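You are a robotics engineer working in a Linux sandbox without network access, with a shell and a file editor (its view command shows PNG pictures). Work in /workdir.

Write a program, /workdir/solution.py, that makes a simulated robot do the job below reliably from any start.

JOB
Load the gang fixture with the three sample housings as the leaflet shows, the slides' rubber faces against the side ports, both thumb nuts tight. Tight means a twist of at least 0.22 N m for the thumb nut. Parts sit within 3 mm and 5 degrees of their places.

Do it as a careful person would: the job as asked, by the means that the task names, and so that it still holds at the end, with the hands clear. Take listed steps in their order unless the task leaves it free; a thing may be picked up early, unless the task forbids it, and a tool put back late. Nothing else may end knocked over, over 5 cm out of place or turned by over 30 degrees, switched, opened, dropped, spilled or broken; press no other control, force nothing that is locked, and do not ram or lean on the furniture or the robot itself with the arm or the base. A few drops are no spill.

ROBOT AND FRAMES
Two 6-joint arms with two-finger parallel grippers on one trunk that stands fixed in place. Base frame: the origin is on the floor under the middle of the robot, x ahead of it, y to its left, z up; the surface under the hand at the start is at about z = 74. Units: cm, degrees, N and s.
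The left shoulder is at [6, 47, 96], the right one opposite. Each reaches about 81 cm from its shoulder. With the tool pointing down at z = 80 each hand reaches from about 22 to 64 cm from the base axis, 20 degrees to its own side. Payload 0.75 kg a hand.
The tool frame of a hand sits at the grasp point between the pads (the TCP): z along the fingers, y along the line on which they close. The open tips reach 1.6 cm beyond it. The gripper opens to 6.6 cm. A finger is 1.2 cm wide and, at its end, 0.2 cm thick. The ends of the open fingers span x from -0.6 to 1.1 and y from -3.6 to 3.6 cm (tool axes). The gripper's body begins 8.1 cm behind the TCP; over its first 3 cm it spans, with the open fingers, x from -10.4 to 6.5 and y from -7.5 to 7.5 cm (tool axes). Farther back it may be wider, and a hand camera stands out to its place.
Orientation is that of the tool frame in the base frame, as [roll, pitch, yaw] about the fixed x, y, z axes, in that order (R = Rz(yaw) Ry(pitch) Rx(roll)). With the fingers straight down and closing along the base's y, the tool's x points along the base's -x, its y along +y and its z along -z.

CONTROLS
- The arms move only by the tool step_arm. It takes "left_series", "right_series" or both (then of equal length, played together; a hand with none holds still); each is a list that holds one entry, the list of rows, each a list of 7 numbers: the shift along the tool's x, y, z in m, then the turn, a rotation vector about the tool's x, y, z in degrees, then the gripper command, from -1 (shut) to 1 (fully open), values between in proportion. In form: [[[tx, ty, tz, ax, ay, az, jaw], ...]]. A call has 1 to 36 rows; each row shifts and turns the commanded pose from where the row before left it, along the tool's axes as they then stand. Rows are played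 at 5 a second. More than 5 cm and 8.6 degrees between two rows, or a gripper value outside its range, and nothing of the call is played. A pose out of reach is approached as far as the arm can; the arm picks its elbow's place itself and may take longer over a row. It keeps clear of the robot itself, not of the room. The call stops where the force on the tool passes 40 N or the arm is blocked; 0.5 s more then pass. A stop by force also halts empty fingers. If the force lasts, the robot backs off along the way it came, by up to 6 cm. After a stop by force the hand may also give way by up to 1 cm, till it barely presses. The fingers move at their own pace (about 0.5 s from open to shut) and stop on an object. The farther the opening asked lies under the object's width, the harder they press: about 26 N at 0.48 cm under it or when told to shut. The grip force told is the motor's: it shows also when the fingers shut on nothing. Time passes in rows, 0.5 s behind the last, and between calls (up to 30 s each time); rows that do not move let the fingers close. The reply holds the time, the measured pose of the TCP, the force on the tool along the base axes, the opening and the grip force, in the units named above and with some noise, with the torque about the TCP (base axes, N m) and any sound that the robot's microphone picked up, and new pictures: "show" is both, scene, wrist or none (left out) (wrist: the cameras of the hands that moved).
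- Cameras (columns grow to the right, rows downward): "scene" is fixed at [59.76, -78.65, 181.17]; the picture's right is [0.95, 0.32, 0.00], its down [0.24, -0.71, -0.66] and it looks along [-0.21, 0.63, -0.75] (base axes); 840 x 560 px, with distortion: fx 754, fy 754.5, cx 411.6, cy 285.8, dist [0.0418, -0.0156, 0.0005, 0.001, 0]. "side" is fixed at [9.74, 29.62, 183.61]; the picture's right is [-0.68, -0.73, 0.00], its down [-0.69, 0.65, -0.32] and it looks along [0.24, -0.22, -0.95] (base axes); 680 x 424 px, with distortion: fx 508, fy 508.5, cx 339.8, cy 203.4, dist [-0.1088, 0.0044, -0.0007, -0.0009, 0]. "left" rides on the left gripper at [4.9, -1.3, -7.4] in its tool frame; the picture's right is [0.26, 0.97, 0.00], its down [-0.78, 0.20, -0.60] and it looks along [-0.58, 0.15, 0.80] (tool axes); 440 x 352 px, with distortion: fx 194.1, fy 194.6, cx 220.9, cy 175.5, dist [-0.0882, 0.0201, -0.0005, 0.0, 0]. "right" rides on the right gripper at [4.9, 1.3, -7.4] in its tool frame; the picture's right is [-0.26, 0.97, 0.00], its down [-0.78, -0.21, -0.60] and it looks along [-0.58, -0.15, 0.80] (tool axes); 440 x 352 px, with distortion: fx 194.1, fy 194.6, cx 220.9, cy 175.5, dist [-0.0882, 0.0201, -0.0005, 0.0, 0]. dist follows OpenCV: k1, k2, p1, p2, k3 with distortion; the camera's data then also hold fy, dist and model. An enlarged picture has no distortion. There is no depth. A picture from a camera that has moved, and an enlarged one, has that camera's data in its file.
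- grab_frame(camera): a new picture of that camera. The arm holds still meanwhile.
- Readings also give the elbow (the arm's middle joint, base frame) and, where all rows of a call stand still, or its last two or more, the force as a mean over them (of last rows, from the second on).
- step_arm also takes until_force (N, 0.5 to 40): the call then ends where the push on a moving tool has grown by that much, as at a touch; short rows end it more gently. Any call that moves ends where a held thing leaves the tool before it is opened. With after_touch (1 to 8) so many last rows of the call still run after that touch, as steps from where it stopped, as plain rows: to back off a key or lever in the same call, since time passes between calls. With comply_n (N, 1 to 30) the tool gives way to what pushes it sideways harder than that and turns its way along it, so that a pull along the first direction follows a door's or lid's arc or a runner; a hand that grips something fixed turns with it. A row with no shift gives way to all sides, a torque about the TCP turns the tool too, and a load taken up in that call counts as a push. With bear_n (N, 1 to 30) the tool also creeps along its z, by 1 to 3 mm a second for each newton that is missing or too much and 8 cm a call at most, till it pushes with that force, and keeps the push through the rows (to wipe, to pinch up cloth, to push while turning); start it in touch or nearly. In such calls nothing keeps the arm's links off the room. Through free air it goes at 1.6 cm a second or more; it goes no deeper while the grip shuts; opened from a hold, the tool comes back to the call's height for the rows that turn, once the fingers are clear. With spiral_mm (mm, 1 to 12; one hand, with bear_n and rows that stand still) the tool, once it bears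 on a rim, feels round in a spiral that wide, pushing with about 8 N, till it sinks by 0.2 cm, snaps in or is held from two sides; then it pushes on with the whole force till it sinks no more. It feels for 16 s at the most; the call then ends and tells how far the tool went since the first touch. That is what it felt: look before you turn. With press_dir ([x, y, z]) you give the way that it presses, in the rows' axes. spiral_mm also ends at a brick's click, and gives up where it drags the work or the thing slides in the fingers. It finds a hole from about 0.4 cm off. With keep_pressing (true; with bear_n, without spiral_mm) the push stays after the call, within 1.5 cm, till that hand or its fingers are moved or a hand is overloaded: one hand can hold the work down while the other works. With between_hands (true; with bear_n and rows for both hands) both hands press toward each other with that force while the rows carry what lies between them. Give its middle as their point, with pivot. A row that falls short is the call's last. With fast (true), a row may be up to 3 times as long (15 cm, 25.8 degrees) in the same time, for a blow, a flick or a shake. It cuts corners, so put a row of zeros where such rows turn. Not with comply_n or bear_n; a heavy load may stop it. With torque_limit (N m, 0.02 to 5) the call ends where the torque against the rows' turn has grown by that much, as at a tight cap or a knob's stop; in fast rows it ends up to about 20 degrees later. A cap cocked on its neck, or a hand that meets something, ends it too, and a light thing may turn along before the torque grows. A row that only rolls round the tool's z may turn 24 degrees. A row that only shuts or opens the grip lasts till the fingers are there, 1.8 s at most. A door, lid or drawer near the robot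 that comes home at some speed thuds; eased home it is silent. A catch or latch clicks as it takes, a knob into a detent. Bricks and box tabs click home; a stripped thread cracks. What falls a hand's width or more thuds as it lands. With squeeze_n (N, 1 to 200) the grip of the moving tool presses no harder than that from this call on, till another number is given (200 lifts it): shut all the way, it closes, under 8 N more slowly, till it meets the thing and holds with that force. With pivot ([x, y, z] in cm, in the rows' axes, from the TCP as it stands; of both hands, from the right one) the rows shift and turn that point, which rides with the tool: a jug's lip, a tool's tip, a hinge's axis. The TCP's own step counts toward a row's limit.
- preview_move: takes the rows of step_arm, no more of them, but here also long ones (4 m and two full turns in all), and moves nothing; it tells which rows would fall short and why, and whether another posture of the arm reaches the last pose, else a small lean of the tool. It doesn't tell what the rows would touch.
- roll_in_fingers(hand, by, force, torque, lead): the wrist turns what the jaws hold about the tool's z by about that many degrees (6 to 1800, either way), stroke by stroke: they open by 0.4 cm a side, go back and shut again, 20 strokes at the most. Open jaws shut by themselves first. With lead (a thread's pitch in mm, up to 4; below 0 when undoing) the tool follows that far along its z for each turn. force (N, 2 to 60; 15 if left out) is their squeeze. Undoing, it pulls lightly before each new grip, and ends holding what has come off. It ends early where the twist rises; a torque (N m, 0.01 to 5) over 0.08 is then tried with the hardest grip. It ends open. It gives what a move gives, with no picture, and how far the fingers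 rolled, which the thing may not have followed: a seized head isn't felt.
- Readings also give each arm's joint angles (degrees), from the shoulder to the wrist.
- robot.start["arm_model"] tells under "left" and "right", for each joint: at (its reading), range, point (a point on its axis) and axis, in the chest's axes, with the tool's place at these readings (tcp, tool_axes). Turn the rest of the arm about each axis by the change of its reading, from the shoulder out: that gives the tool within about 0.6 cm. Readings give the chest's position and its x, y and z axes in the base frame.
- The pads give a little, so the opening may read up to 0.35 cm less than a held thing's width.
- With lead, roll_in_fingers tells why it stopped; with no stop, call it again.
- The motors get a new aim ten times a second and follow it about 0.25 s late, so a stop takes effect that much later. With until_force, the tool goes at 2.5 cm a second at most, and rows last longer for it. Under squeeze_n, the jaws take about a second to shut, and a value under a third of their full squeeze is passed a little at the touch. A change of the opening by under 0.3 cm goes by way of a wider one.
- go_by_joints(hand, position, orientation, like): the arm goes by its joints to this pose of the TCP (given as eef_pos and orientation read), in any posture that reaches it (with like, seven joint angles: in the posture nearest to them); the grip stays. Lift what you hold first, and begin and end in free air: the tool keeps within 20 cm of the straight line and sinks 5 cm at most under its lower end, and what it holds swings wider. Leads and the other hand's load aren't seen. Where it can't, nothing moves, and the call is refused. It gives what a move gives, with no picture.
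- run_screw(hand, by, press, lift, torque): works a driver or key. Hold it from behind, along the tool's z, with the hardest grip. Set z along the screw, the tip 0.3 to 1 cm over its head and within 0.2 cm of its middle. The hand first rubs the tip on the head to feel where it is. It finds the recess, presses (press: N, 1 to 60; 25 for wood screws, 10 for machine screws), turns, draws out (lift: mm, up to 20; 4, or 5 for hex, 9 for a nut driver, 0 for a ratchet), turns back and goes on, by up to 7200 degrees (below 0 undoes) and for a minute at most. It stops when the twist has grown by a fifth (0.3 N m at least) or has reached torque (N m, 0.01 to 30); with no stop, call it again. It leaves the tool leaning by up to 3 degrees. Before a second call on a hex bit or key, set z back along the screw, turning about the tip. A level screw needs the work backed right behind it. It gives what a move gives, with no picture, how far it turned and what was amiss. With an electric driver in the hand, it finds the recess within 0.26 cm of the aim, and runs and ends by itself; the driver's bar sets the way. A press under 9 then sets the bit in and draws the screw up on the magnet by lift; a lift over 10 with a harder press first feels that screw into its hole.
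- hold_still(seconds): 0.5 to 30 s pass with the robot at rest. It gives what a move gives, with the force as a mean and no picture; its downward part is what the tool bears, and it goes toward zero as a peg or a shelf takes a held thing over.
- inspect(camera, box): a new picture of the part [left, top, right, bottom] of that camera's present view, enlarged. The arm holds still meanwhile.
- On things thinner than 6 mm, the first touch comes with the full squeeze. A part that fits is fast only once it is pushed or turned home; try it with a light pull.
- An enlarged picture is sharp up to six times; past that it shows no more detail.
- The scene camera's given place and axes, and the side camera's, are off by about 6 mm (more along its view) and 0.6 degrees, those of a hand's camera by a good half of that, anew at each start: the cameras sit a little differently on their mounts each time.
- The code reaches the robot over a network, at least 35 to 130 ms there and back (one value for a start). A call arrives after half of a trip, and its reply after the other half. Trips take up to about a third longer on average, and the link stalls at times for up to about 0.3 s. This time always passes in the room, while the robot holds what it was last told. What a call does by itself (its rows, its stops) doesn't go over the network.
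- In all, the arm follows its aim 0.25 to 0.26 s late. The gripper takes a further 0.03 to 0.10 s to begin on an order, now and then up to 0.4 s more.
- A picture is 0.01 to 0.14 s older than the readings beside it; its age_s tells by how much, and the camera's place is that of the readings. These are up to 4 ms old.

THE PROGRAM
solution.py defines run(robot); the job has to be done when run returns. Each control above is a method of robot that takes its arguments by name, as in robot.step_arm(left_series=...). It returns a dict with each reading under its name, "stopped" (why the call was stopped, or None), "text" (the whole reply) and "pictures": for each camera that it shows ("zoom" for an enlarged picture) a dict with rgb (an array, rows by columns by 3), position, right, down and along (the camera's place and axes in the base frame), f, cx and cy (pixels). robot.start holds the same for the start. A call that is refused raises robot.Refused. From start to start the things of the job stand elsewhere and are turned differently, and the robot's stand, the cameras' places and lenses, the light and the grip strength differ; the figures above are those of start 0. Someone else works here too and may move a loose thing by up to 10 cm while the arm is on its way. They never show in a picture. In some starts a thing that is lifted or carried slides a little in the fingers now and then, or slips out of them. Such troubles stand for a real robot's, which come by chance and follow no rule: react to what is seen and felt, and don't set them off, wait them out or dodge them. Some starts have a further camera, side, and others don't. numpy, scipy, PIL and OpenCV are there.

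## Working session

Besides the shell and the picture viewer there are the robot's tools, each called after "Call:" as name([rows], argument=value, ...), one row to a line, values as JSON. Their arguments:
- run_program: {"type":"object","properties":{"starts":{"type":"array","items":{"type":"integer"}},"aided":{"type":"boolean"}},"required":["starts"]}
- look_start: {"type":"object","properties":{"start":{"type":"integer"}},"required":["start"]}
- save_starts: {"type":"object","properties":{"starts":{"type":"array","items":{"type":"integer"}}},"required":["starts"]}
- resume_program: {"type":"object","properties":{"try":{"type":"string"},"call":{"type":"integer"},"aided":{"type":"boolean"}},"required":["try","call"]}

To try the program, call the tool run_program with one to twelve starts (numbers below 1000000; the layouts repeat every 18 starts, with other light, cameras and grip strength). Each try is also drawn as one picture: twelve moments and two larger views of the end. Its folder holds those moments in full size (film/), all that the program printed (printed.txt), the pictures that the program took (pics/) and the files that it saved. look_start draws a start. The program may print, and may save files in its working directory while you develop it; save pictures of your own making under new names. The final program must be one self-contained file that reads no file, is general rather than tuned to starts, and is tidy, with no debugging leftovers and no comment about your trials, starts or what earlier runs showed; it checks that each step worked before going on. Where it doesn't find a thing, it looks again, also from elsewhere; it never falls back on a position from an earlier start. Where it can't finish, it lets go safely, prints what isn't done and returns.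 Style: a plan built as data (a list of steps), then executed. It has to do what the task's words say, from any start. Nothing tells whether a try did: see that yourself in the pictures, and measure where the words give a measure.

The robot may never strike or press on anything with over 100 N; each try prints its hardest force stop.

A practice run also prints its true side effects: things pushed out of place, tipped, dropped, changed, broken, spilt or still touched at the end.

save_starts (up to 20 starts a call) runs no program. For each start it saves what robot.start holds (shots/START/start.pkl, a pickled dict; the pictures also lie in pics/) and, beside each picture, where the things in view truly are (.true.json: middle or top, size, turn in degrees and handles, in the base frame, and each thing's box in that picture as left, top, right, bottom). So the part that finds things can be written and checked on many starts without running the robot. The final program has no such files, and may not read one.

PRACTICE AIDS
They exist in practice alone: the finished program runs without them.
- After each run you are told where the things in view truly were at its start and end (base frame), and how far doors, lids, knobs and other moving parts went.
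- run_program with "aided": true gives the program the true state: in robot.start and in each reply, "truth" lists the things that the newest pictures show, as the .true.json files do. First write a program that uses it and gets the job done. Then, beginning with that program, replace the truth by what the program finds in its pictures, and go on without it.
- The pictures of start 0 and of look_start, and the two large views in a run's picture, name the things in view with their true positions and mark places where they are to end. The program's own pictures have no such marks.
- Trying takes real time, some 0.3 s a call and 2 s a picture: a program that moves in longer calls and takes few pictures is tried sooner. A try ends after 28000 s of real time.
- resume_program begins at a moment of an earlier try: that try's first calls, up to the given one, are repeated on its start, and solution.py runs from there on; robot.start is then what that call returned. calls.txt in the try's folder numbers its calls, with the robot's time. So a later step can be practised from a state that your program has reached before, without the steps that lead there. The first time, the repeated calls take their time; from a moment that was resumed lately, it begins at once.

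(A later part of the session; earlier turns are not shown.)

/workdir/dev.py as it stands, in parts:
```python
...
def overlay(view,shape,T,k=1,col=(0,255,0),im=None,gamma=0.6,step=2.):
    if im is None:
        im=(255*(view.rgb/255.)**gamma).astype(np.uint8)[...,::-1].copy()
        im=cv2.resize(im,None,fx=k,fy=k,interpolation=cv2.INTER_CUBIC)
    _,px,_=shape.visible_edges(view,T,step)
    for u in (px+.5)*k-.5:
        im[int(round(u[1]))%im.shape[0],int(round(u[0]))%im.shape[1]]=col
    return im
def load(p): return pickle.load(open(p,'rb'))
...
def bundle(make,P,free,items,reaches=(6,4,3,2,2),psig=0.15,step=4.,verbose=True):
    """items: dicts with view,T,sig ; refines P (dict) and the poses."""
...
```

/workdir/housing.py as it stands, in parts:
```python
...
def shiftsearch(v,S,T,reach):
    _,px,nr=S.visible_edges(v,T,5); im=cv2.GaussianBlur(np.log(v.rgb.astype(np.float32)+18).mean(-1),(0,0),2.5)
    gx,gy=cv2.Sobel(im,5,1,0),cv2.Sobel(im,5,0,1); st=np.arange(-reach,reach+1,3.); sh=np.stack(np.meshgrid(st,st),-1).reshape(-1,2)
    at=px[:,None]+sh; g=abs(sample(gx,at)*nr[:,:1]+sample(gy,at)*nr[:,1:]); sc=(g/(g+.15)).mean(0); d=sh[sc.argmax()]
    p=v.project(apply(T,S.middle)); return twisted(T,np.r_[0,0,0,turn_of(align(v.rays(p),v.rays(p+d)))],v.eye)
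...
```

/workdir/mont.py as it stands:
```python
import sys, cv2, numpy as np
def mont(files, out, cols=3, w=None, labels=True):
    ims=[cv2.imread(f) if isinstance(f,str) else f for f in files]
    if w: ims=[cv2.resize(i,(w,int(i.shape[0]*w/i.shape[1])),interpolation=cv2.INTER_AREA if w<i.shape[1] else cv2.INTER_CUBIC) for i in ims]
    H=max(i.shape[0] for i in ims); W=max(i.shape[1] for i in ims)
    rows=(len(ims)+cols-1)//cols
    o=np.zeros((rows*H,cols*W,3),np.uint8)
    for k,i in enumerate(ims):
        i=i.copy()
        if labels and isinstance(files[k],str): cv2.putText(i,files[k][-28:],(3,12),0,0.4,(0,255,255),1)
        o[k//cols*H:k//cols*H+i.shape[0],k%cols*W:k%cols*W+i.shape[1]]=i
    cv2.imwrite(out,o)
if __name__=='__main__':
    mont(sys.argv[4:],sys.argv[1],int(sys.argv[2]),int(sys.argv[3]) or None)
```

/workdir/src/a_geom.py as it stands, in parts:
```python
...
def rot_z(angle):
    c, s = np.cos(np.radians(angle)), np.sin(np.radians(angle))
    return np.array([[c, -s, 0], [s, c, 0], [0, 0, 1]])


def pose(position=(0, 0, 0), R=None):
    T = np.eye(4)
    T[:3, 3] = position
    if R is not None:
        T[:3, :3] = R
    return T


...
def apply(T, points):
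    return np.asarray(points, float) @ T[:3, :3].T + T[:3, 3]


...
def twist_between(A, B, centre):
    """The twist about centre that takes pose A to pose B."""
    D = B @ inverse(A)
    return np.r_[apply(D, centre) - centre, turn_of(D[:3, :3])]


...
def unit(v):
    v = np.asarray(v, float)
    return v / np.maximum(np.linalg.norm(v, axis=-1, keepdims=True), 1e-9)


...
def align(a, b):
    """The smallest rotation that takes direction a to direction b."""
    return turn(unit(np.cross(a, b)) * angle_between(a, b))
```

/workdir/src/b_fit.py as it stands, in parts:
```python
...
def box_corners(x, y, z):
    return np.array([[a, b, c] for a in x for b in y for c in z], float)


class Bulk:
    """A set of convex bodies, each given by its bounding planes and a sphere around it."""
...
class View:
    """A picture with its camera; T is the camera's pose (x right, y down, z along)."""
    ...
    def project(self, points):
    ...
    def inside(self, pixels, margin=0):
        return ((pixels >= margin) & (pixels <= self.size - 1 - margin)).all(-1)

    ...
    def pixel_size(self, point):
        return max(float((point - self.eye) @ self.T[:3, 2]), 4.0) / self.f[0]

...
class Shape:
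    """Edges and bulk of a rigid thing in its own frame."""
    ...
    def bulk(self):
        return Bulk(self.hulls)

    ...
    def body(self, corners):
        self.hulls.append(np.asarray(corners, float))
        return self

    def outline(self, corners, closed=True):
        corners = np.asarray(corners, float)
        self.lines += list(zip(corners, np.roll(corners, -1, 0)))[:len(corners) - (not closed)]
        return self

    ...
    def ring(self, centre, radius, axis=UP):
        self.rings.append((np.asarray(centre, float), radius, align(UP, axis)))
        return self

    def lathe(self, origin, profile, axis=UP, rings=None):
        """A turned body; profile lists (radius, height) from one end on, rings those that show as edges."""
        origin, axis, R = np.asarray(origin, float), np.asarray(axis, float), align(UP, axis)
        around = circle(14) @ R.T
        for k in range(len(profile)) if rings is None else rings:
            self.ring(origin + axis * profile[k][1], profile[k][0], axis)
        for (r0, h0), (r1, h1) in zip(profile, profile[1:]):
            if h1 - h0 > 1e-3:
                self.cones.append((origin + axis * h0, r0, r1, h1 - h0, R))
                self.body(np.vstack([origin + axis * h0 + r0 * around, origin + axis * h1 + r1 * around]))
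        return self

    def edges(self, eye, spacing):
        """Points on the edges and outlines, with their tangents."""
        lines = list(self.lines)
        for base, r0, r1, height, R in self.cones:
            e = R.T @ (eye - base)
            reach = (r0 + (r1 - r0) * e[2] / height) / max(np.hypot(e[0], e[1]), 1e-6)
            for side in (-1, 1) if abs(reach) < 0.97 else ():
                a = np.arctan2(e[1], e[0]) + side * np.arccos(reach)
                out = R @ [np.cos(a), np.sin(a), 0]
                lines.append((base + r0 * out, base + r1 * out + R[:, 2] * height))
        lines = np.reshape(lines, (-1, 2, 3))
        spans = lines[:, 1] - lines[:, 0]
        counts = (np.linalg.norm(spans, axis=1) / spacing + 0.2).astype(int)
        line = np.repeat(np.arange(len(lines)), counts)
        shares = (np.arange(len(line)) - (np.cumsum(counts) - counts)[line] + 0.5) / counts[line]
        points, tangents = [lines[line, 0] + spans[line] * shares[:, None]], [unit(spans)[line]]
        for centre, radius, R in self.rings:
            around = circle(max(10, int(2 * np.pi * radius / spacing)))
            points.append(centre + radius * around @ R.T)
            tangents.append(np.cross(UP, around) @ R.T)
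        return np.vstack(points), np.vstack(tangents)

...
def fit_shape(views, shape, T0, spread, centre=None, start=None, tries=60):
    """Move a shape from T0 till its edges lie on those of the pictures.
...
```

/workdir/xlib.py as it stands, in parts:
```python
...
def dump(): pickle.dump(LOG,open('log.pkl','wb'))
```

View /workdir/tmp/a.png

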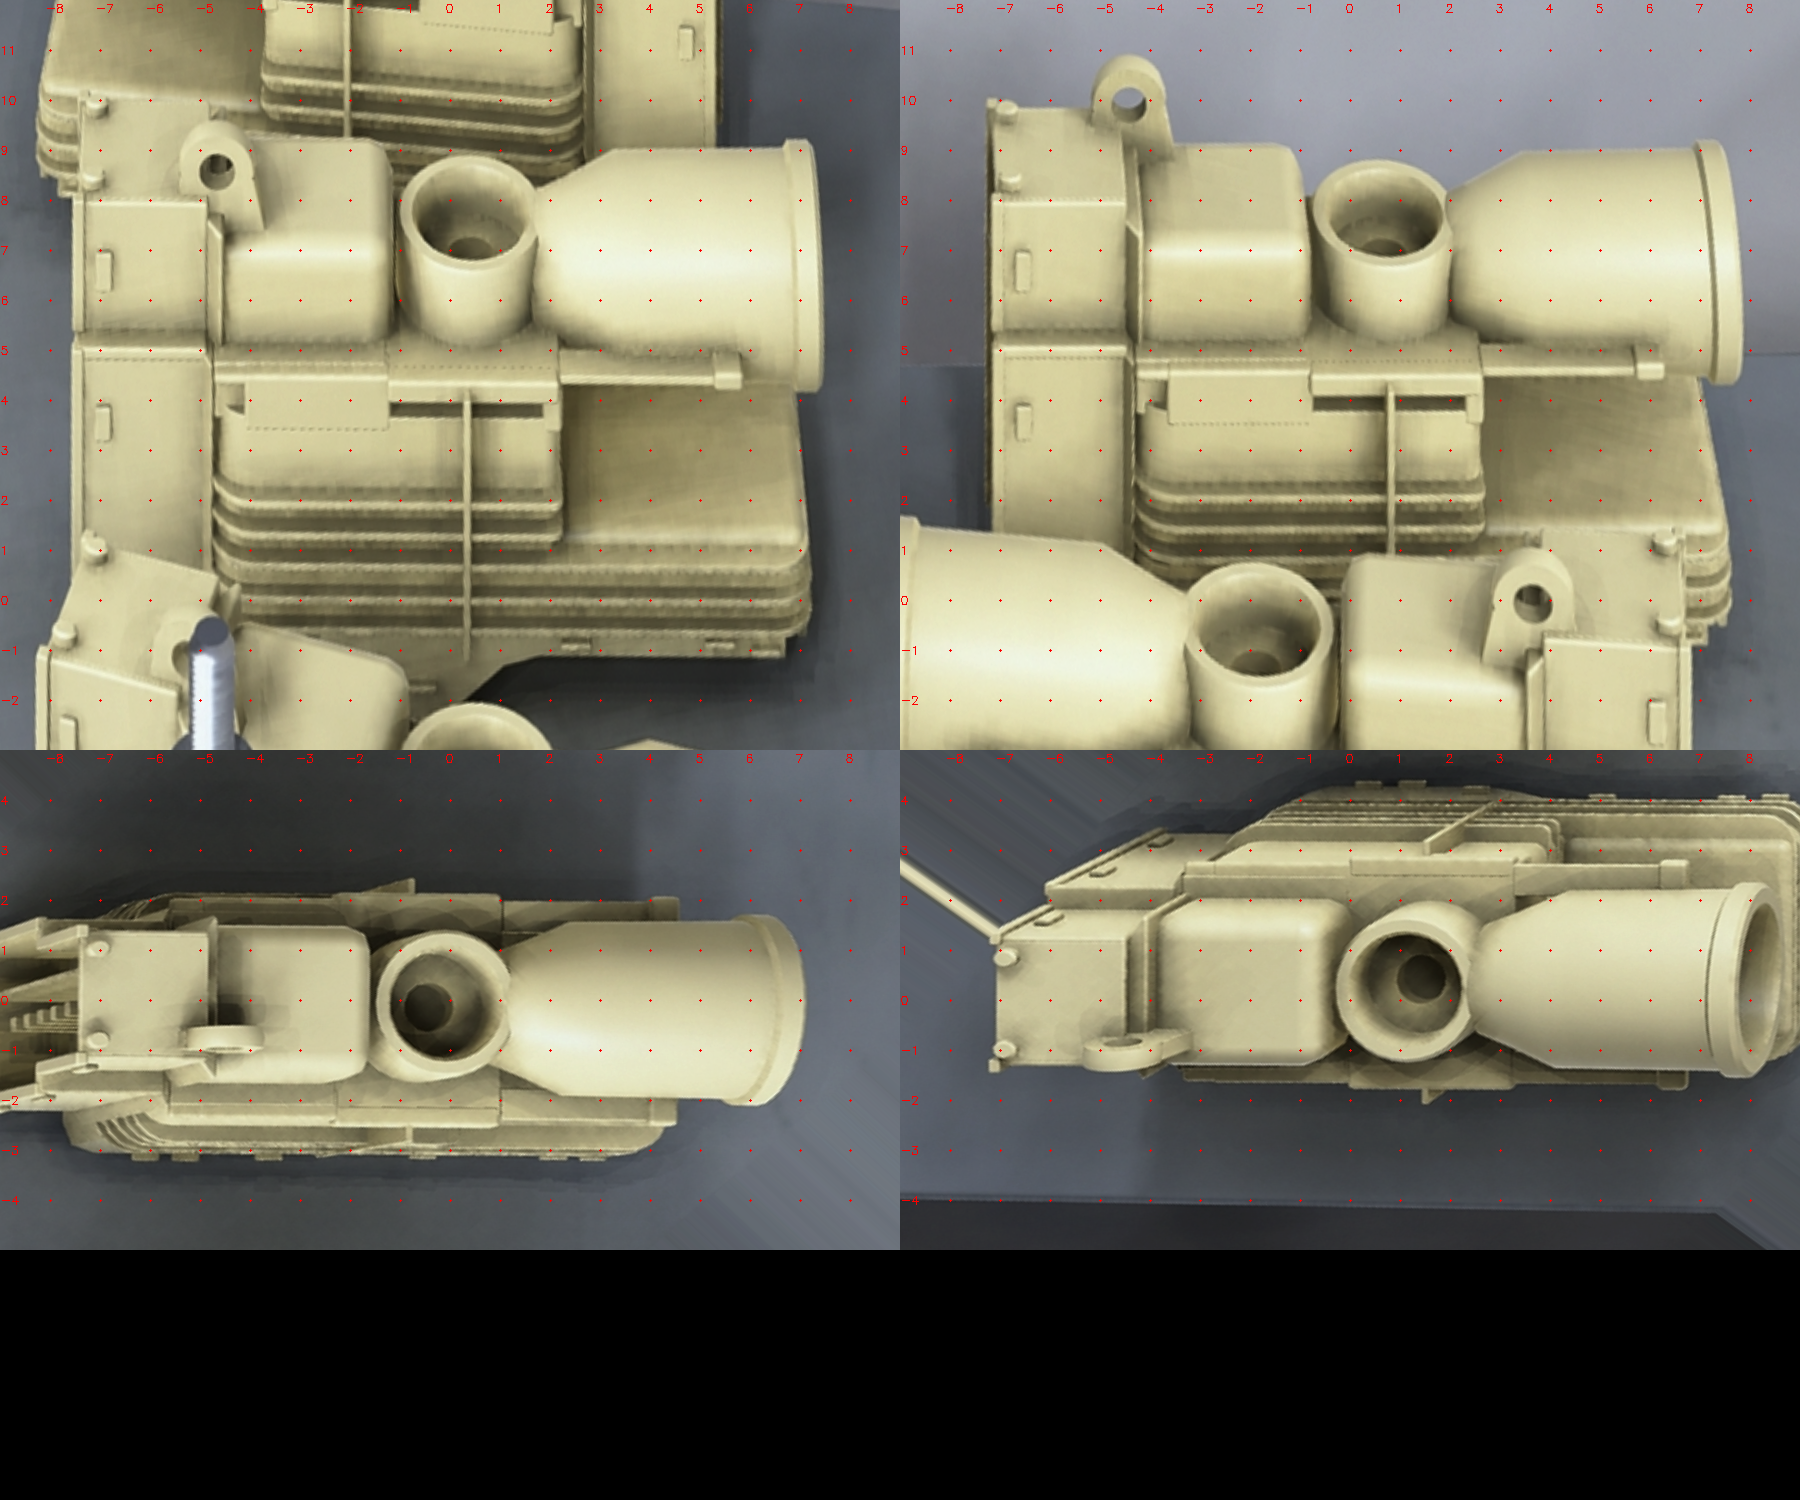

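```bash
cd /workdir; cat > housing2.py <<'E'
from housing import *
H1=dict(xp=.5,zp=7.95,rp=1.38,ri=1.1,rh=.5,zh=6.3,zt=6.9,r1=1.05,x2=3.35,r2=1.76,x3=6.87,r3=1.95,x4=7.4,r4=1.5,
 bx=-1.05,by=1.5,bz=8.3,br=.45,cx0=-7.4,cx1=-4.8,cy=1.27,cz=9.0,dy=1.8,dz=6.5,dz0=1.5,ex=-4.55,ey0=-1.1,ey1=-.7,ez=9.62,er=.76,eh=.35,
 ky=2.0,kz=6.25,kx=2.35,rx=5.9,ry=1.95,ax0=-4.6,ax1=7.1,ay=2.5,az=3.2,az0=1.5,fx=0.,ac=.6)
X=[1,0,0];Y=[0,1,0]
def makeh(P):
    g=type('P',(),P); s=Shape()
    s.lathe([g.xp,0,0],[(g.rp,6.2),(g.rp,g.zp)],rings=(1,)).ring([g.xp,0,g.zp],g.ri)
    s.lathe([0,0,g.zt],[(g.r1,1.85),(g.r2,g.x2),(g.r2,g.x3),(g.r3,g.x3),(g.r3,g.x4)],X,(3,4)).ring([g.x4,0,g.zt],g.r4,X)
    for k in(-1,1):
        s.lathe([0,k*(g.by-g.br),g.bz-g.br],[(g.br,-4.5),(g.br,g.bx-g.br)],X,())
        s.lathe([g.bx-g.br,k*(g.by-g.br),0],[(g.br,6.2),(g.br,g.bz-g.br)],UP,())
        s.outline([[g.kx,k*g.ry,g.kz],[g.rx,k*g.ry,g.kz]],False)
    s.lathe([g.bx-g.br,0,g.bz-g.br],[(g.br,g.br-g.by),(g.br,g.by-g.br)],Y,())
    s.body(np.vstack([box_corners((-4.7,g.bx),(g.br-g.by,g.by-g.br),(6.2,g.bz-g.br)),box_corners((-4.7,g.bx-g.br),(-g.by,g.by),(6.2,g.bz-g.br)),box_corners((-4.7,g.bx-g.br),(g.br-g.by,g.by-g.br),(g.bz,))]))
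    s.box((g.cx0,g.cx1),(-g.cy,g.cy),(g.dz,g.cz)).box((g.cx0,g.cx1),(-g.dy,g.dy),(g.dz0,g.dz))
    s.lathe([g.ex,0,g.ez],[(g.er,g.ey0),(g.er,g.ey1)],Y).ring([g.ex,g.ey0,g.ez],g.eh,Y).ring([g.ex,g.ey1,g.ez],g.eh,Y)
    s.box((g.cx1,g.kx),(-g.ky,g.ky),(g.az,g.kz),False).outline([[g.cx1,-g.ky,g.kz],[g.kx,-g.ky,g.kz],[g.kx,g.ky,g.kz],[g.cx1,g.ky,g.kz]],False)
    s.box((g.ax0,g.ax1-g.ac),(-g.ay,g.ay),(g.az0,g.az),False).box((g.ax0,g.ax1),(g.ac-g.ay,g.ay-g.ac),(g.az0,g.az),False).box((g.ax0+.6,g.fx),(-g.ay,g.ay),(0,g.az0),False)
    for k in(-1,1):
        s.outline([[g.ax0+.8,k*g.ay,0],[g.fx,k*g.ay,0]],False).outline([[1.8,k*g.ay,g.az0],[g.ax1-g.ac,k*g.ay,g.az0]],False).outline([[g.ax0+.8,k*g.ay,g.az],[g.ax1-g.ac,k*g.ay,g.az]],False)
    for z in(g.az0,g.az): s.outline([[g.ax1,g.ac-g.ay,z],[g.ax1,g.ay-g.ac,z]],False)
    return s
if __name__=='__main__':
    corr,items=load('tmp/h2.pkl'); S=makeh(H1)
    for it in items:
        v=it['view']; v.blockers=Bulk()
        for o in items:
            if o['s']==it['s'] and o['cam']==it['cam'] and o is not it: v.blockers=v.blockers+S.bulk.at(o['T'])
    for it in items:
        v=it['view']; f=fit_shape([v],S,it['T'],[.2,.2,.2,.2,.2,.5]); it['T0']=it['T']; it['tw']=twist_between(it['T'],f.T,it['T'][:3,3]); it['T1']=f.T; it['sig']=[.2,.2,.15,.2,.2,.5]; v.blurred={}; print(round(f.share,2),end=' ')
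    for it in items: it['T']=it['T1']
    P=bundle(makeh,H1,[k for k in H1 if k not in('x4','br','ac','fx','ax0','rx','rh','zh')],items,reaches=(10,8,6,5,4,3,2,2),psig=.15)
    print(np.round([it['share'] for it in items],2),np.mean([it['tw'] for it in items],0)); pickle.dump((P,items),open('tmp/h1.pkl','wb'))
    S=makeh(P); mont([overlay(it['view'],S,it['T'],gamma=1.3,col=(0,0,255),step=1.5) for it in [items[i] for i in(1,6,12,3,5,16)]],'tmp/a.png',3,640)
E
python3 housing2.py
```

```text
0.52 0.62 0.57 0.53 0.52 0.52 0.38 0.44 0.4 0.34 0.34 0.34 0.53 0.55 0.57 0.68 0.64 0.72 0.41 0.41 0.23 0.32 0.36 0.49 10 0.4449552514339426
8 0.46443203602121746
6 0.49287829506644815
5 0.5050353671187905
4 0.5171892417005192
3 0.5256174571724295
2 0.5297075475733194
2 0.531681992548784
xp=0.505, zp=7.878, rp=1.429, ri=1.150, zt=6.900, r1=1.114, x2=3.478, r2=1.796, x3=6.916, r3=1.930, r4=1.862, bx=-1.062, by=1.565, bz=8.257, cx0=-7.402, cx1=-4.787, cy=1.285, cz=9.068, dy=1.725, dz=6.564, dz0=1.531, ex=-4.544, ey0=-1.099, ey1=-0.690, ez=9.514, er=0.715, eh=0.350, ky=1.994, kz=6.242, kx=2.259, ry=1.885, ax1=7.107, ay=2.519, az=3.178, az0=1.502
[0.59 0.59 0.73 0.64 0.61 0.58 0.35 0.45 0.63 0.33 0.34 0.34 0.5  0.75 0.7  0.69 0.72 0.78 0.42 0.53 0.24 0.32 0.34 0.58] [-0.22 -0.02 -0.02 -0.03  0.03 -0.01]
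```

View /workdir/tmp/a.png

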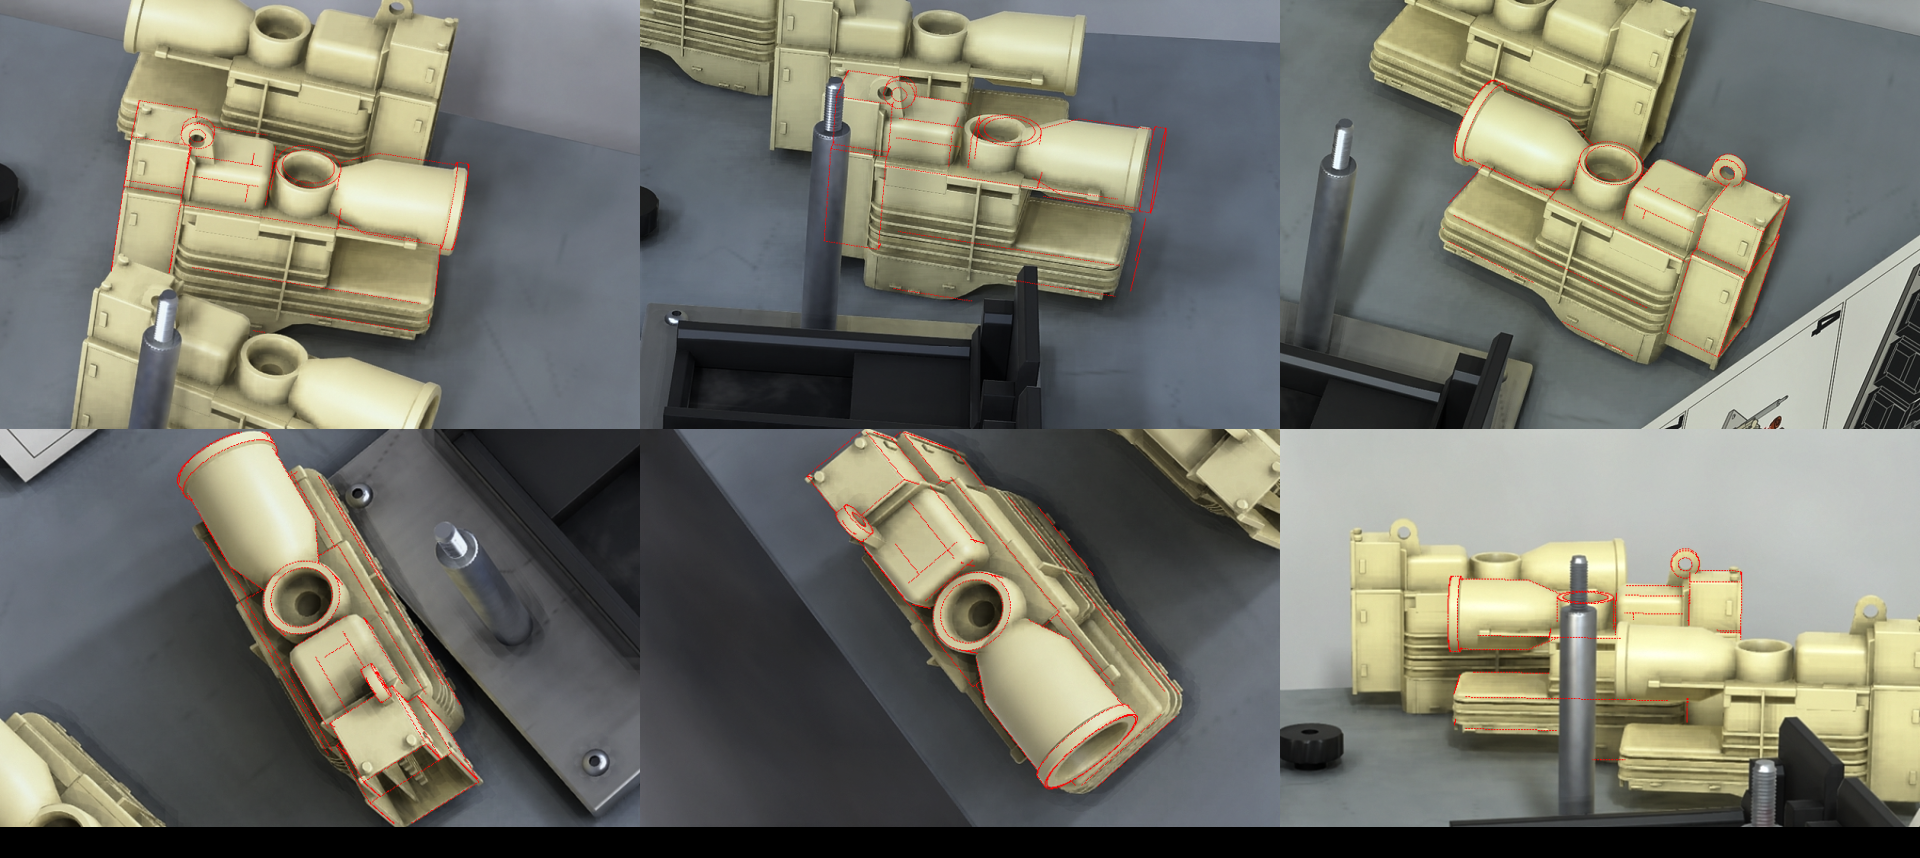

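```bash
cd /workdir; python3 - <<'E'
s=open('src/b_fit.py').read()
s=s.replace('''    def lathe(self, origin, profile, axis=UP, rings=None):''','''    def rounding(self, origin, radius, span, axis, facing):
        """A rounded edge: the quarter of a cylinder around the direction facing."""
        base = np.asarray(origin, float) + np.multiply(axis, span[0])
        self.cones.append((base, radius, radius, span[1] - span[0], align(UP, axis), unit(facing)))
        return self

    def lathe(self, origin, profile, axis=UP, rings=None):''')
s=s.replace("self.cones.append((origin + axis * h0, r0, r1, h1 - h0, R))","self.cones.append((origin + axis * h0, r0, r1, h1 - h0, R, None))")
s=s.replace("for base, r0, r1, height, R in self.cones:","for base, r0, r1, height, R, facing in self.cones:")
s=s.replace("                lines.append((base + r0 * out, base + r1 * out + R[:, 2] * height))","                if facing is None or out @ facing > 0.7:\n                    lines.append((base + r0 * out, base + r1 * out + R[:, 2] * height))")
open('src/b_fit.py','w').write(s)
s=open('housing2.py').read()
s=s.replace("s.lathe([0,k*(g.by-g.br),g.bz-g.br],[(g.br,-4.5),(g.br,g.bx-g.br)],X,())","s.rounding([0,k*(g.by-g.br),g.bz-g.br],g.br,(-4.5,g.bx-g.br),X,[0,k,1])")
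s=s.replace("s.lathe([g.bx-g.br,k*(g.by-g.br),0],[(g.br,6.2),(g.br,g.bz-g.br)],UP,())","s.rounding([g.bx-g.br,k*(g.by-g.br),0],g.br,(6.2,g.bz-g.br),UP,[1,k,0])")
s=s.replace("s.lathe([g.bx-g.br,0,g.bz-g.br],[(g.br,g.br-g.by),(g.br,g.by-g.br)],Y,())","s.rounding([g.bx-g.br,0,g.bz-g.br],g.br,(g.br-g.by,g.by-g.br),Y,[1,0,1])")
s=s.replace("X=[1,0,0]","H1.update(xp=0.505, zp=7.878, rp=1.42, ri=1.13, zt=6.900, r1=1.114, x2=3.478, r2=1.796, x3=6.916, r3=1.930, r4=1.45, bx=-1.062, by=1.565, bz=8.257, cx0=-7.402, cx1=-4.787, cy=1.285, cz=9.068, dy=1.725, dz=6.564, dz0=1.531, ex=-4.544, ey0=-1.099, ey1=-0.690, ez=9.6, er=0.74, eh=0.350, ky=1.994, kz=6.242, kx=2.259, ry=1.885, ax1=7.107, ay=2.519, az=3.178, az0=1.502)\nX=[1,0,0]")
s=s.replace("f=fit_shape([v],S,it['T'],[.2,.2,.2,.2,.2,.5])","f=fit_shape([v],S,it['T'],[.6,.6,.3,.2,.2,.7],tries=200)").replace("it['sig']=[.2,.2,.15,.2,.2,.5]","it['sig']=[.6,.6,.15,.2,.2,.7]; it['ok']=f.share>.5")
s=s.replace("    for it in items: it['T']=it['T1']","    for it in items: it['T']=it['T1']\n    items=[it for it in items if it['ok']]").replace("(10,8,6,5,4,3,2,2),psig=.15","(6,5,4,3,3,2,2),psig=.1").replace("'br','ac'","'ac'").replace("(1,6,12,3,5,16)","(1,6,12,3,5,10)")
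open('housing2.py','w').write(s)
E
python3 housing2.py; python3 -c "
from dev import *
P,items=load('tmp/h1.pkl')
for it in items: print(it['s'],it['cam'][:2],it['tw'][[0,1,2,5]],end=';')"
```

```text
0.59 0.69 0.67 0.63 0.63 0.65 0.68 0.66 0.62 0.64 0.63 0.66 0.63 0.69 0.68 0.69 0.71 0.77 0.57 0.57 0.42 0.33 0.36 0.58 6 0.6821551497678825
5 0.7051707174957755
4 0.7159749043020386
3 0.724234502083313
3 0.7236358417001922
2 0.7223010643366099
2 0.726998699163199
xp=0.539, zp=7.934, rp=1.421, ri=1.152, zt=6.931, r1=1.114, x2=3.512, r2=1.795, x3=6.931, r3=1.935, r4=1.494, bx=-1.039, by=1.537, bz=8.412, br=0.460(?0.03), cx0=-7.360, cx1=-4.747, cy=1.274, cz=9.155, dy=1.764, dz=6.679, dz0=1.427, ex=-4.502, ey0=-1.099, ey1=-0.699, ez=9.592, er=0.714, eh=0.347, ky=2.035, kz=6.275, kx=2.287, ry=1.878, ax1=7.129, ay=2.556, az=3.172, az0=1.765
[0.74 0.78 0.77 0.71 0.68 0.68 0.74 0.73 0.78 0.72 0.74 0.74 0.77 0.8  0.76 0.73 0.7  0.83 0.59 0.65 0.61] [-0.5  -0.13 -0.03 -0.06 -0.02 -0.1 ]
0 sc [-0.12 -0.52  0.28  0.29];0 sc [-0.1  -0.51  0.22 -0.16];0 sc [-0.12 -0.21 -0.05 -0.42];0 si [-0.24  0.04 -0.11  0.19];0 si [-0.16  0.04 -0.2  -0.5 ];0 si [-0.19  0.06 -0.06 -0.19];6 sc [-0.96  0.07  0.1  -0.32];6 sc [-0.97  0.09  0.05  0.31];6 sc [-0.89  0.1  -0.   -0.21];6 si [-1.23  0.26 -0.01 -0.39];6 si [-1.23  0.2  -0.   -0.13];6 si [-1.19  0.08 -0.02 -0.06];1 sc [-0.2  -0.18 -0.05  0.16];1 sc [-0.11 -0.25 -0.04 -0.37];1 sc [-0.21 -0.29 -0.02  0.18];1 si [-0.24 -0.17 -0.1  -0.41];1 si [-0.13  0.02 -0.16 -0.67];1 si [-0.23 -0.11 -0.12 -0.25];7 sc [-0.65 -0.42 -0.07  0.01];7 sc [-0.63 -0.47 -0.16  0.43];7 si [-0.62 -0.55 -0.14  0.39];
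```

View /workdir/tmp/a.png

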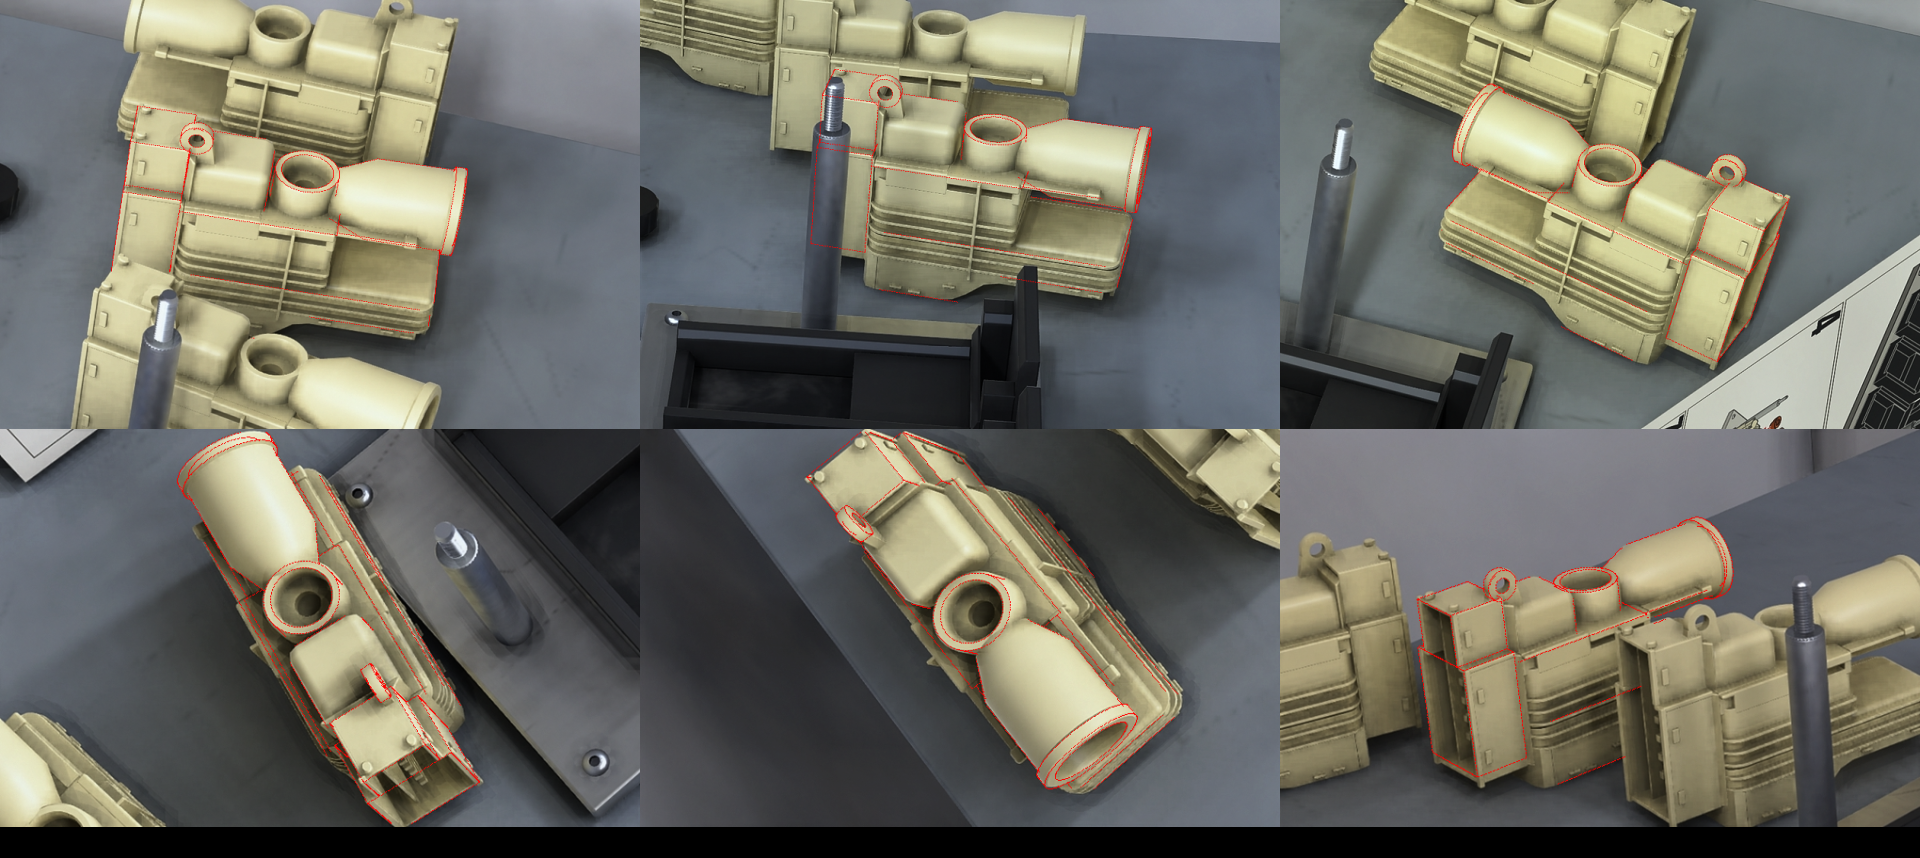

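```bash
cd /workdir
cat > t9.py <<'E'
from dev import *
ims=[]
for s in (1,4):
    for l in load(f'runs/005_start{s}/log.pkl'):
        if l['kind']=='fix' and l['tag'] in('sealing sleeve','test nipple','thumb nut','blanking slide'):
            v=View(l['pic']); t=[t for t in l['truth'] if t['centre']==l['X']][0]; print(s,l['cam'],t)
            im=v.rgb[...,::-1]; H,W=im.shape[:2]; r=int((7.5 if 'slide' in l['tag'] else 4.5)/v.pixel_size(np.array(l['X']))); c=v.project(l['X'])
            im=cv2.getRectSubPix(np.ascontiguousarray(im),(2*r,2*r),(float(c[0]),float(c[1]))); ims.append(cv2.resize((255*(im/255.)**.7).astype(np.uint8),(320,320),interpolation=cv2.INTER_CUBIC))
        if l['kind']=='pic': ims.append(cv2.resize(l['pic']['rgb'][:,45:396,::-1],(320,320)))
mont(ims,'tmp/a.png',6)
E
python3 t9.py | cut -c1-170
```

```text
1 scene {'name': 'sealing sleeve', 'centre': [68.7, -41.8, 74.9], 'size': [2.8, 2.8, 1.9], 'yaw': 145.0, 'tilt': 0, 'foot_top_z': [74.0, 75.8]}
1 scene {'name': 'test nipple', 'centre': [44.9, -36.7, 75.8], 'size': [2.2, 2.2, 3.7], 'yaw': 54.0, 'tilt': 0, 'foot_top_z': [74.0, 77.7]}
1 scene {'name': 'thumb nut', 'centre': [41.3, 28.0, 74.9], 'size': [3.4, 3.4, 1.8], 'yaw': -116.0, 'tilt': 0, 'foot_top_z': [74.0, 75.8]}
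1 scene {'name': 'blanking slide', 'centre': [60.5, -25.0, 79.9], 'size': [4.4, 1.3, 10.6], 'yaw': -95.0, 'tilt': 0, 'foot_top_z': [74.6, 85.2]}
1 side {'name': 'sealing sleeve', 'centre': [52.3, -43.2, 74.9], 'size': [2.8, 2.8, 1.9], 'yaw': 135.0, 'tilt': 0, 'foot_top_z': [74.0, 75.8]}
1 side {'name': 'test nipple', 'centre': [44.9, -36.7, 75.8], 'size': [2.2, 2.2, 3.7], 'yaw': 54.0, 'tilt': 0, 'foot_top_z': [74.0, 77.7]}
1 side {'name': 'thumb nut', 'centre': [41.3, 28.0, 74.9], 'size': [3.4, 3.4, 1.8], 'yaw': -116.0, 'tilt': 0, 'foot_top_z': [74.0, 75.8]}
1 side {'name': 'blanking slide', 'centre': [50.9, -24.2, 79.9], 'size': [4.4, 1.3, 10.6], 'yaw': -95.0, 'tilt': 0, 'foot_top_z': [74.6, 85.2]}
4 scene {'name': 'sealing sleeve', 'centre': [60.7, -30.3, 74.9], 'size': [2.8, 2.8, 1.9], 'yaw': 43.0, 'tilt': 0, 'foot_top_z': [74.0, 75.8]}
4 scene {'name': 'test nipple', 'centre': [50.5, -25.8, 76.6], 'size': [2.2, 2.2, 3.7], 'yaw': 45.0, 'tilt': 0, 'foot_top_z': [74.8, 78.5]}
4 scene {'name': 'thumb nut', 'centre': [29.3, 31.6, 74.9], 'size': [3.4, 3.4, 1.8], 'yaw': -124.0, 'tilt': 0, 'foot_top_z': [74.0, 75.8]}
4 scene {'name': 'blanking slide', 'centre': [48.4, -17.2, 79.9], 'size': [4.4, 1.3, 10.6], 'yaw': -83.0, 'tilt': 0, 'foot_top_z': [74.6, 85.2]}
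4 side {'name': 'sealing sleeve', 'centre': [27.7, 2.6, 74.9], 'size': [2.8, 2.8, 1.9], 'yaw': 7.0, 'tilt': 0, 'foot_top_z': [74.0, 75.8]}
4 side {'name': 'test nipple', 'centre': [35.8, -24.7, 75.8], 'size': [2.2, 2.2, 3.7], 'yaw': -82.0, 'tilt': 0, 'foot_top_z': [74.0, 77.7]}
4 side {'name': 'thumb nut', 'centre': [29.3, 31.6, 74.9], 'size': [3.4, 3.4, 1.8], 'yaw': -124.0, 'tilt': 0, 'foot_top_z': [74.0, 75.8]}
4 side {'name': 'blanking slide', 'centre': [38.9, -18.4, 79.9], 'size': [4.4, 1.3, 10.6], 'yaw': -83.0, 'tilt': 0, 'foot_top_z': [74.6, 85.2]}
```

View /workdir/tmp/a.png

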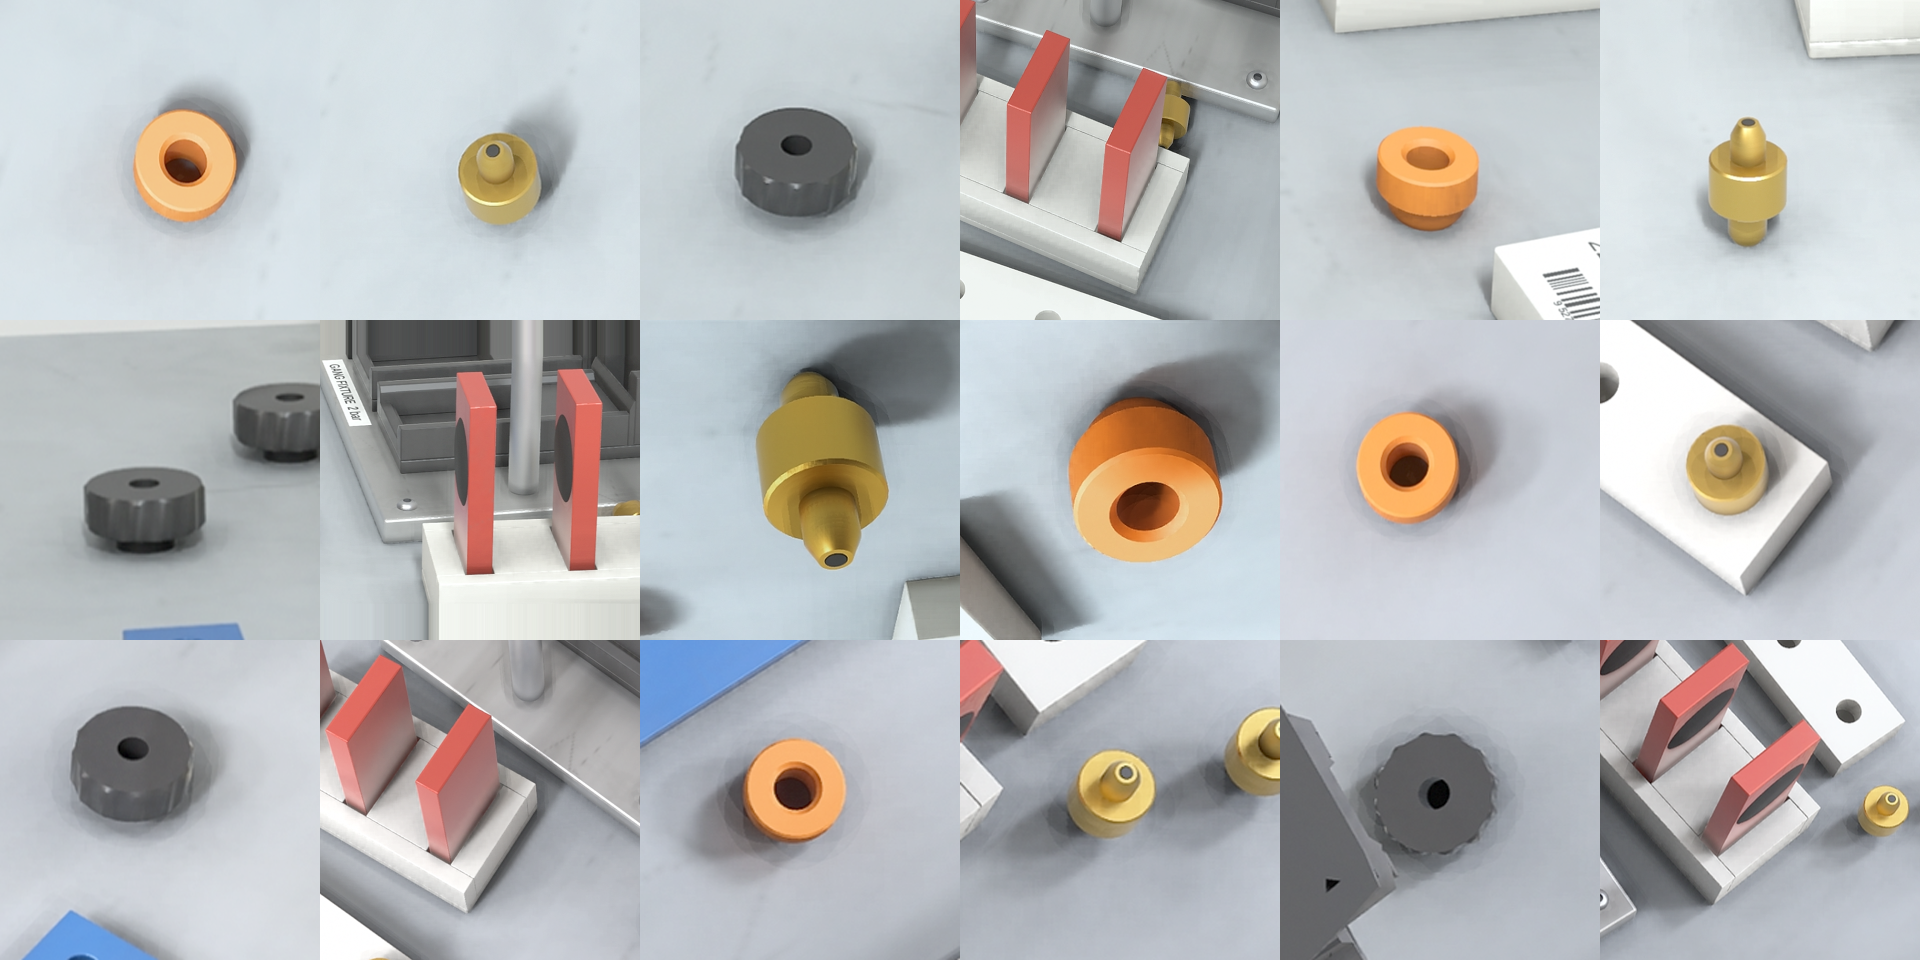

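```bash
cd /workdir; cat > parts.py <<'E'
from housing import *
def G(P): return type('P',(),P)
def sleeve(P):
    g=G(P); return Shape().lathe([0,0,0],[(g.r0,0),(g.r1,g.h1),(g.r1,g.h2),(g.R,g.h2),(g.R,g.H-g.c),(g.R-g.c,g.H)],rings=(0,3,4)).ring([0,0,g.H],g.ri)
def nipple(P):
    g=G(P); return Shape().lathe([0,0,0],[(g.r0,0),(g.r1,g.h1),(g.r1,g.h2),(g.R,g.h2),(g.R,g.h3-g.c),(g.R-g.c,g.h3),(g.r4,g.h3),(g.r4,g.h4),(g.r5,g.H)],rings=(0,3,4,8)).ring([0,0,g.H],g.ri)
def nut(P):
    g=G(P); return Shape().lathe([0,0,0],[(g.r0,0),(g.r0,g.h1),(g.R,g.h1),(g.R,g.H)],rings=(0,2,3)).ring([0,0,g.H],g.ri)
def slide(P):
    g=G(P); s=Shape().box((-g.t,g.t),(-g.w,g.w),(0,g.H)); return s.lathe([-g.t,0,g.zr],[(g.rr,0),(g.rr,g.tr)],[-1,0,0],(1,))
K={'sealing sleeve':(sleeve,dict(r0=.8,r1=1.05,h1=.5,h2=.8,R=1.4,H=1.85,c=.08,ri=.72),('H','R')),
 'test nipple':(nipple,dict(r0=.35,r1=.55,h1=.35,h2=1.2,R=1.1,h3=2.5,c=.08,r4=.5,h4=3.1,r5=.28,H=3.7,ri=.18),('H','R')),
 'thumb nut':(nut,dict(r0=.85,h1=.5,R=1.65,H=1.8,ri=.42),('H',)),
 'blanking slide':(slide,dict(t=.6,w=2.2,H=10.6,zr=7.5,rr=2.0,tr=.08),('H',))}
ims=[]
for name,(mk,P,fixed) in K.items():
    S=mk(P); items=[]
    for s in (1,4):
        for l in load(f'runs/005_start{s}/log.pkl'):
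            if l['kind']=='fix' and l['tag']==name:
                t=[t for t in l['truth'] if t['centre']==l['X']][0]; v=View(l['pic']); T=pose([*l['X'][:2],t['foot_top_z'][0]],rot_z(t['yaw']+90))
                if 'slide' in name or t['foot_top_z'][0]>74.5: v.blockers=Bulk([box_corners((-9,9),(-9,9),(74,77 if 'slide' in name else 75.95))+[*l['X'][:2],0]])
                T=shiftsearch(v,S,T,110); f=fit_shape([v],S,T,[.2,.2,.2,.3,.3,.5]); items.append(dict(view=v,T=f.T,sig=[.3,.3,.3,.4,.4,.6],sh=f.share))
            if l['kind']=='pic' and s==1:
                v=View(l['pic']); X={'test nipple':[44.9,-36.7,74],'sealing sleeve':[52.3,-43.2,74]}.get(name)
                if X and v.inside(v.project(X),10):
                    T=shiftsearch(v,S,pose(X),100); f=fit_shape([v],S,T,[.4,.4,.4,1.5,1.5,.5],tries=300); items.append(dict(view=v,T=f.T,sig=[.4,.4,.4,1.5,1.5,.6],sh=f.share))
    print(name,np.round([it['sh'] for it in items],2))
    P=bundle(mk,P,[k for k in P if k not in fixed],items,reaches=(8,6,5,4,3,2,2),psig=.15 if 'slide' not in name else .4,step=2.,verbose=False); S=mk(P); print(np.round([it['share'] for it in items],2))
    for it in items:
        v=it['view']; im=overlay(v,S,it['T'],2,col=(255,0,0),step=1.); c=v.project(apply(it['T'],S.middle))*2; r=int((6 if 'slide' in name else 2.3)/v.pixel_size(it['T'][:3,3])*2)
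        ims.append(cv2.resize(cv2.getRectSubPix(im,(2*r,2*r),(float(c[0]),float(c[1]))),(320,320),interpolation=cv2.INTER_AREA))
mont(ims,'tmp/a.png',6)
E
python3 parts.py
```

```text
sealing sleeve [0.79 0.8  0.81 0.8  0.75]
r0=0.919, r1=1.179(?0.08), h1=0.424(?0.13), h2=0.840, c=0.075, ri=0.747
[0.92 0.96 0.95 0.95 0.77]
test nipple [0.83 0.65 0.66 0.75 0.44]
r0=0.245, r1=0.563, h1=0.410(?0.02), h2=1.217, h3=2.547(?0.11), c=0.033(?0.11), r4=0.504, h4=3.302, r5=0.198, ri=0.197
[0.99 0.85 0.91 0.78 0.44]
thumb nut [0.64 0.52 0.56 0.56]
r0=0.840(?0.04), h1=0.591, R=1.599, ri=0.427
[0.82 0.45 0.83 0.74]
blanking slide [0.75 0.7  0.64 0.76]
t=0.598, w=2.181, zr=7.161(?0.02), rr=2.144, tr=0.039
[0.75 0.81 0.61 0.85]
```

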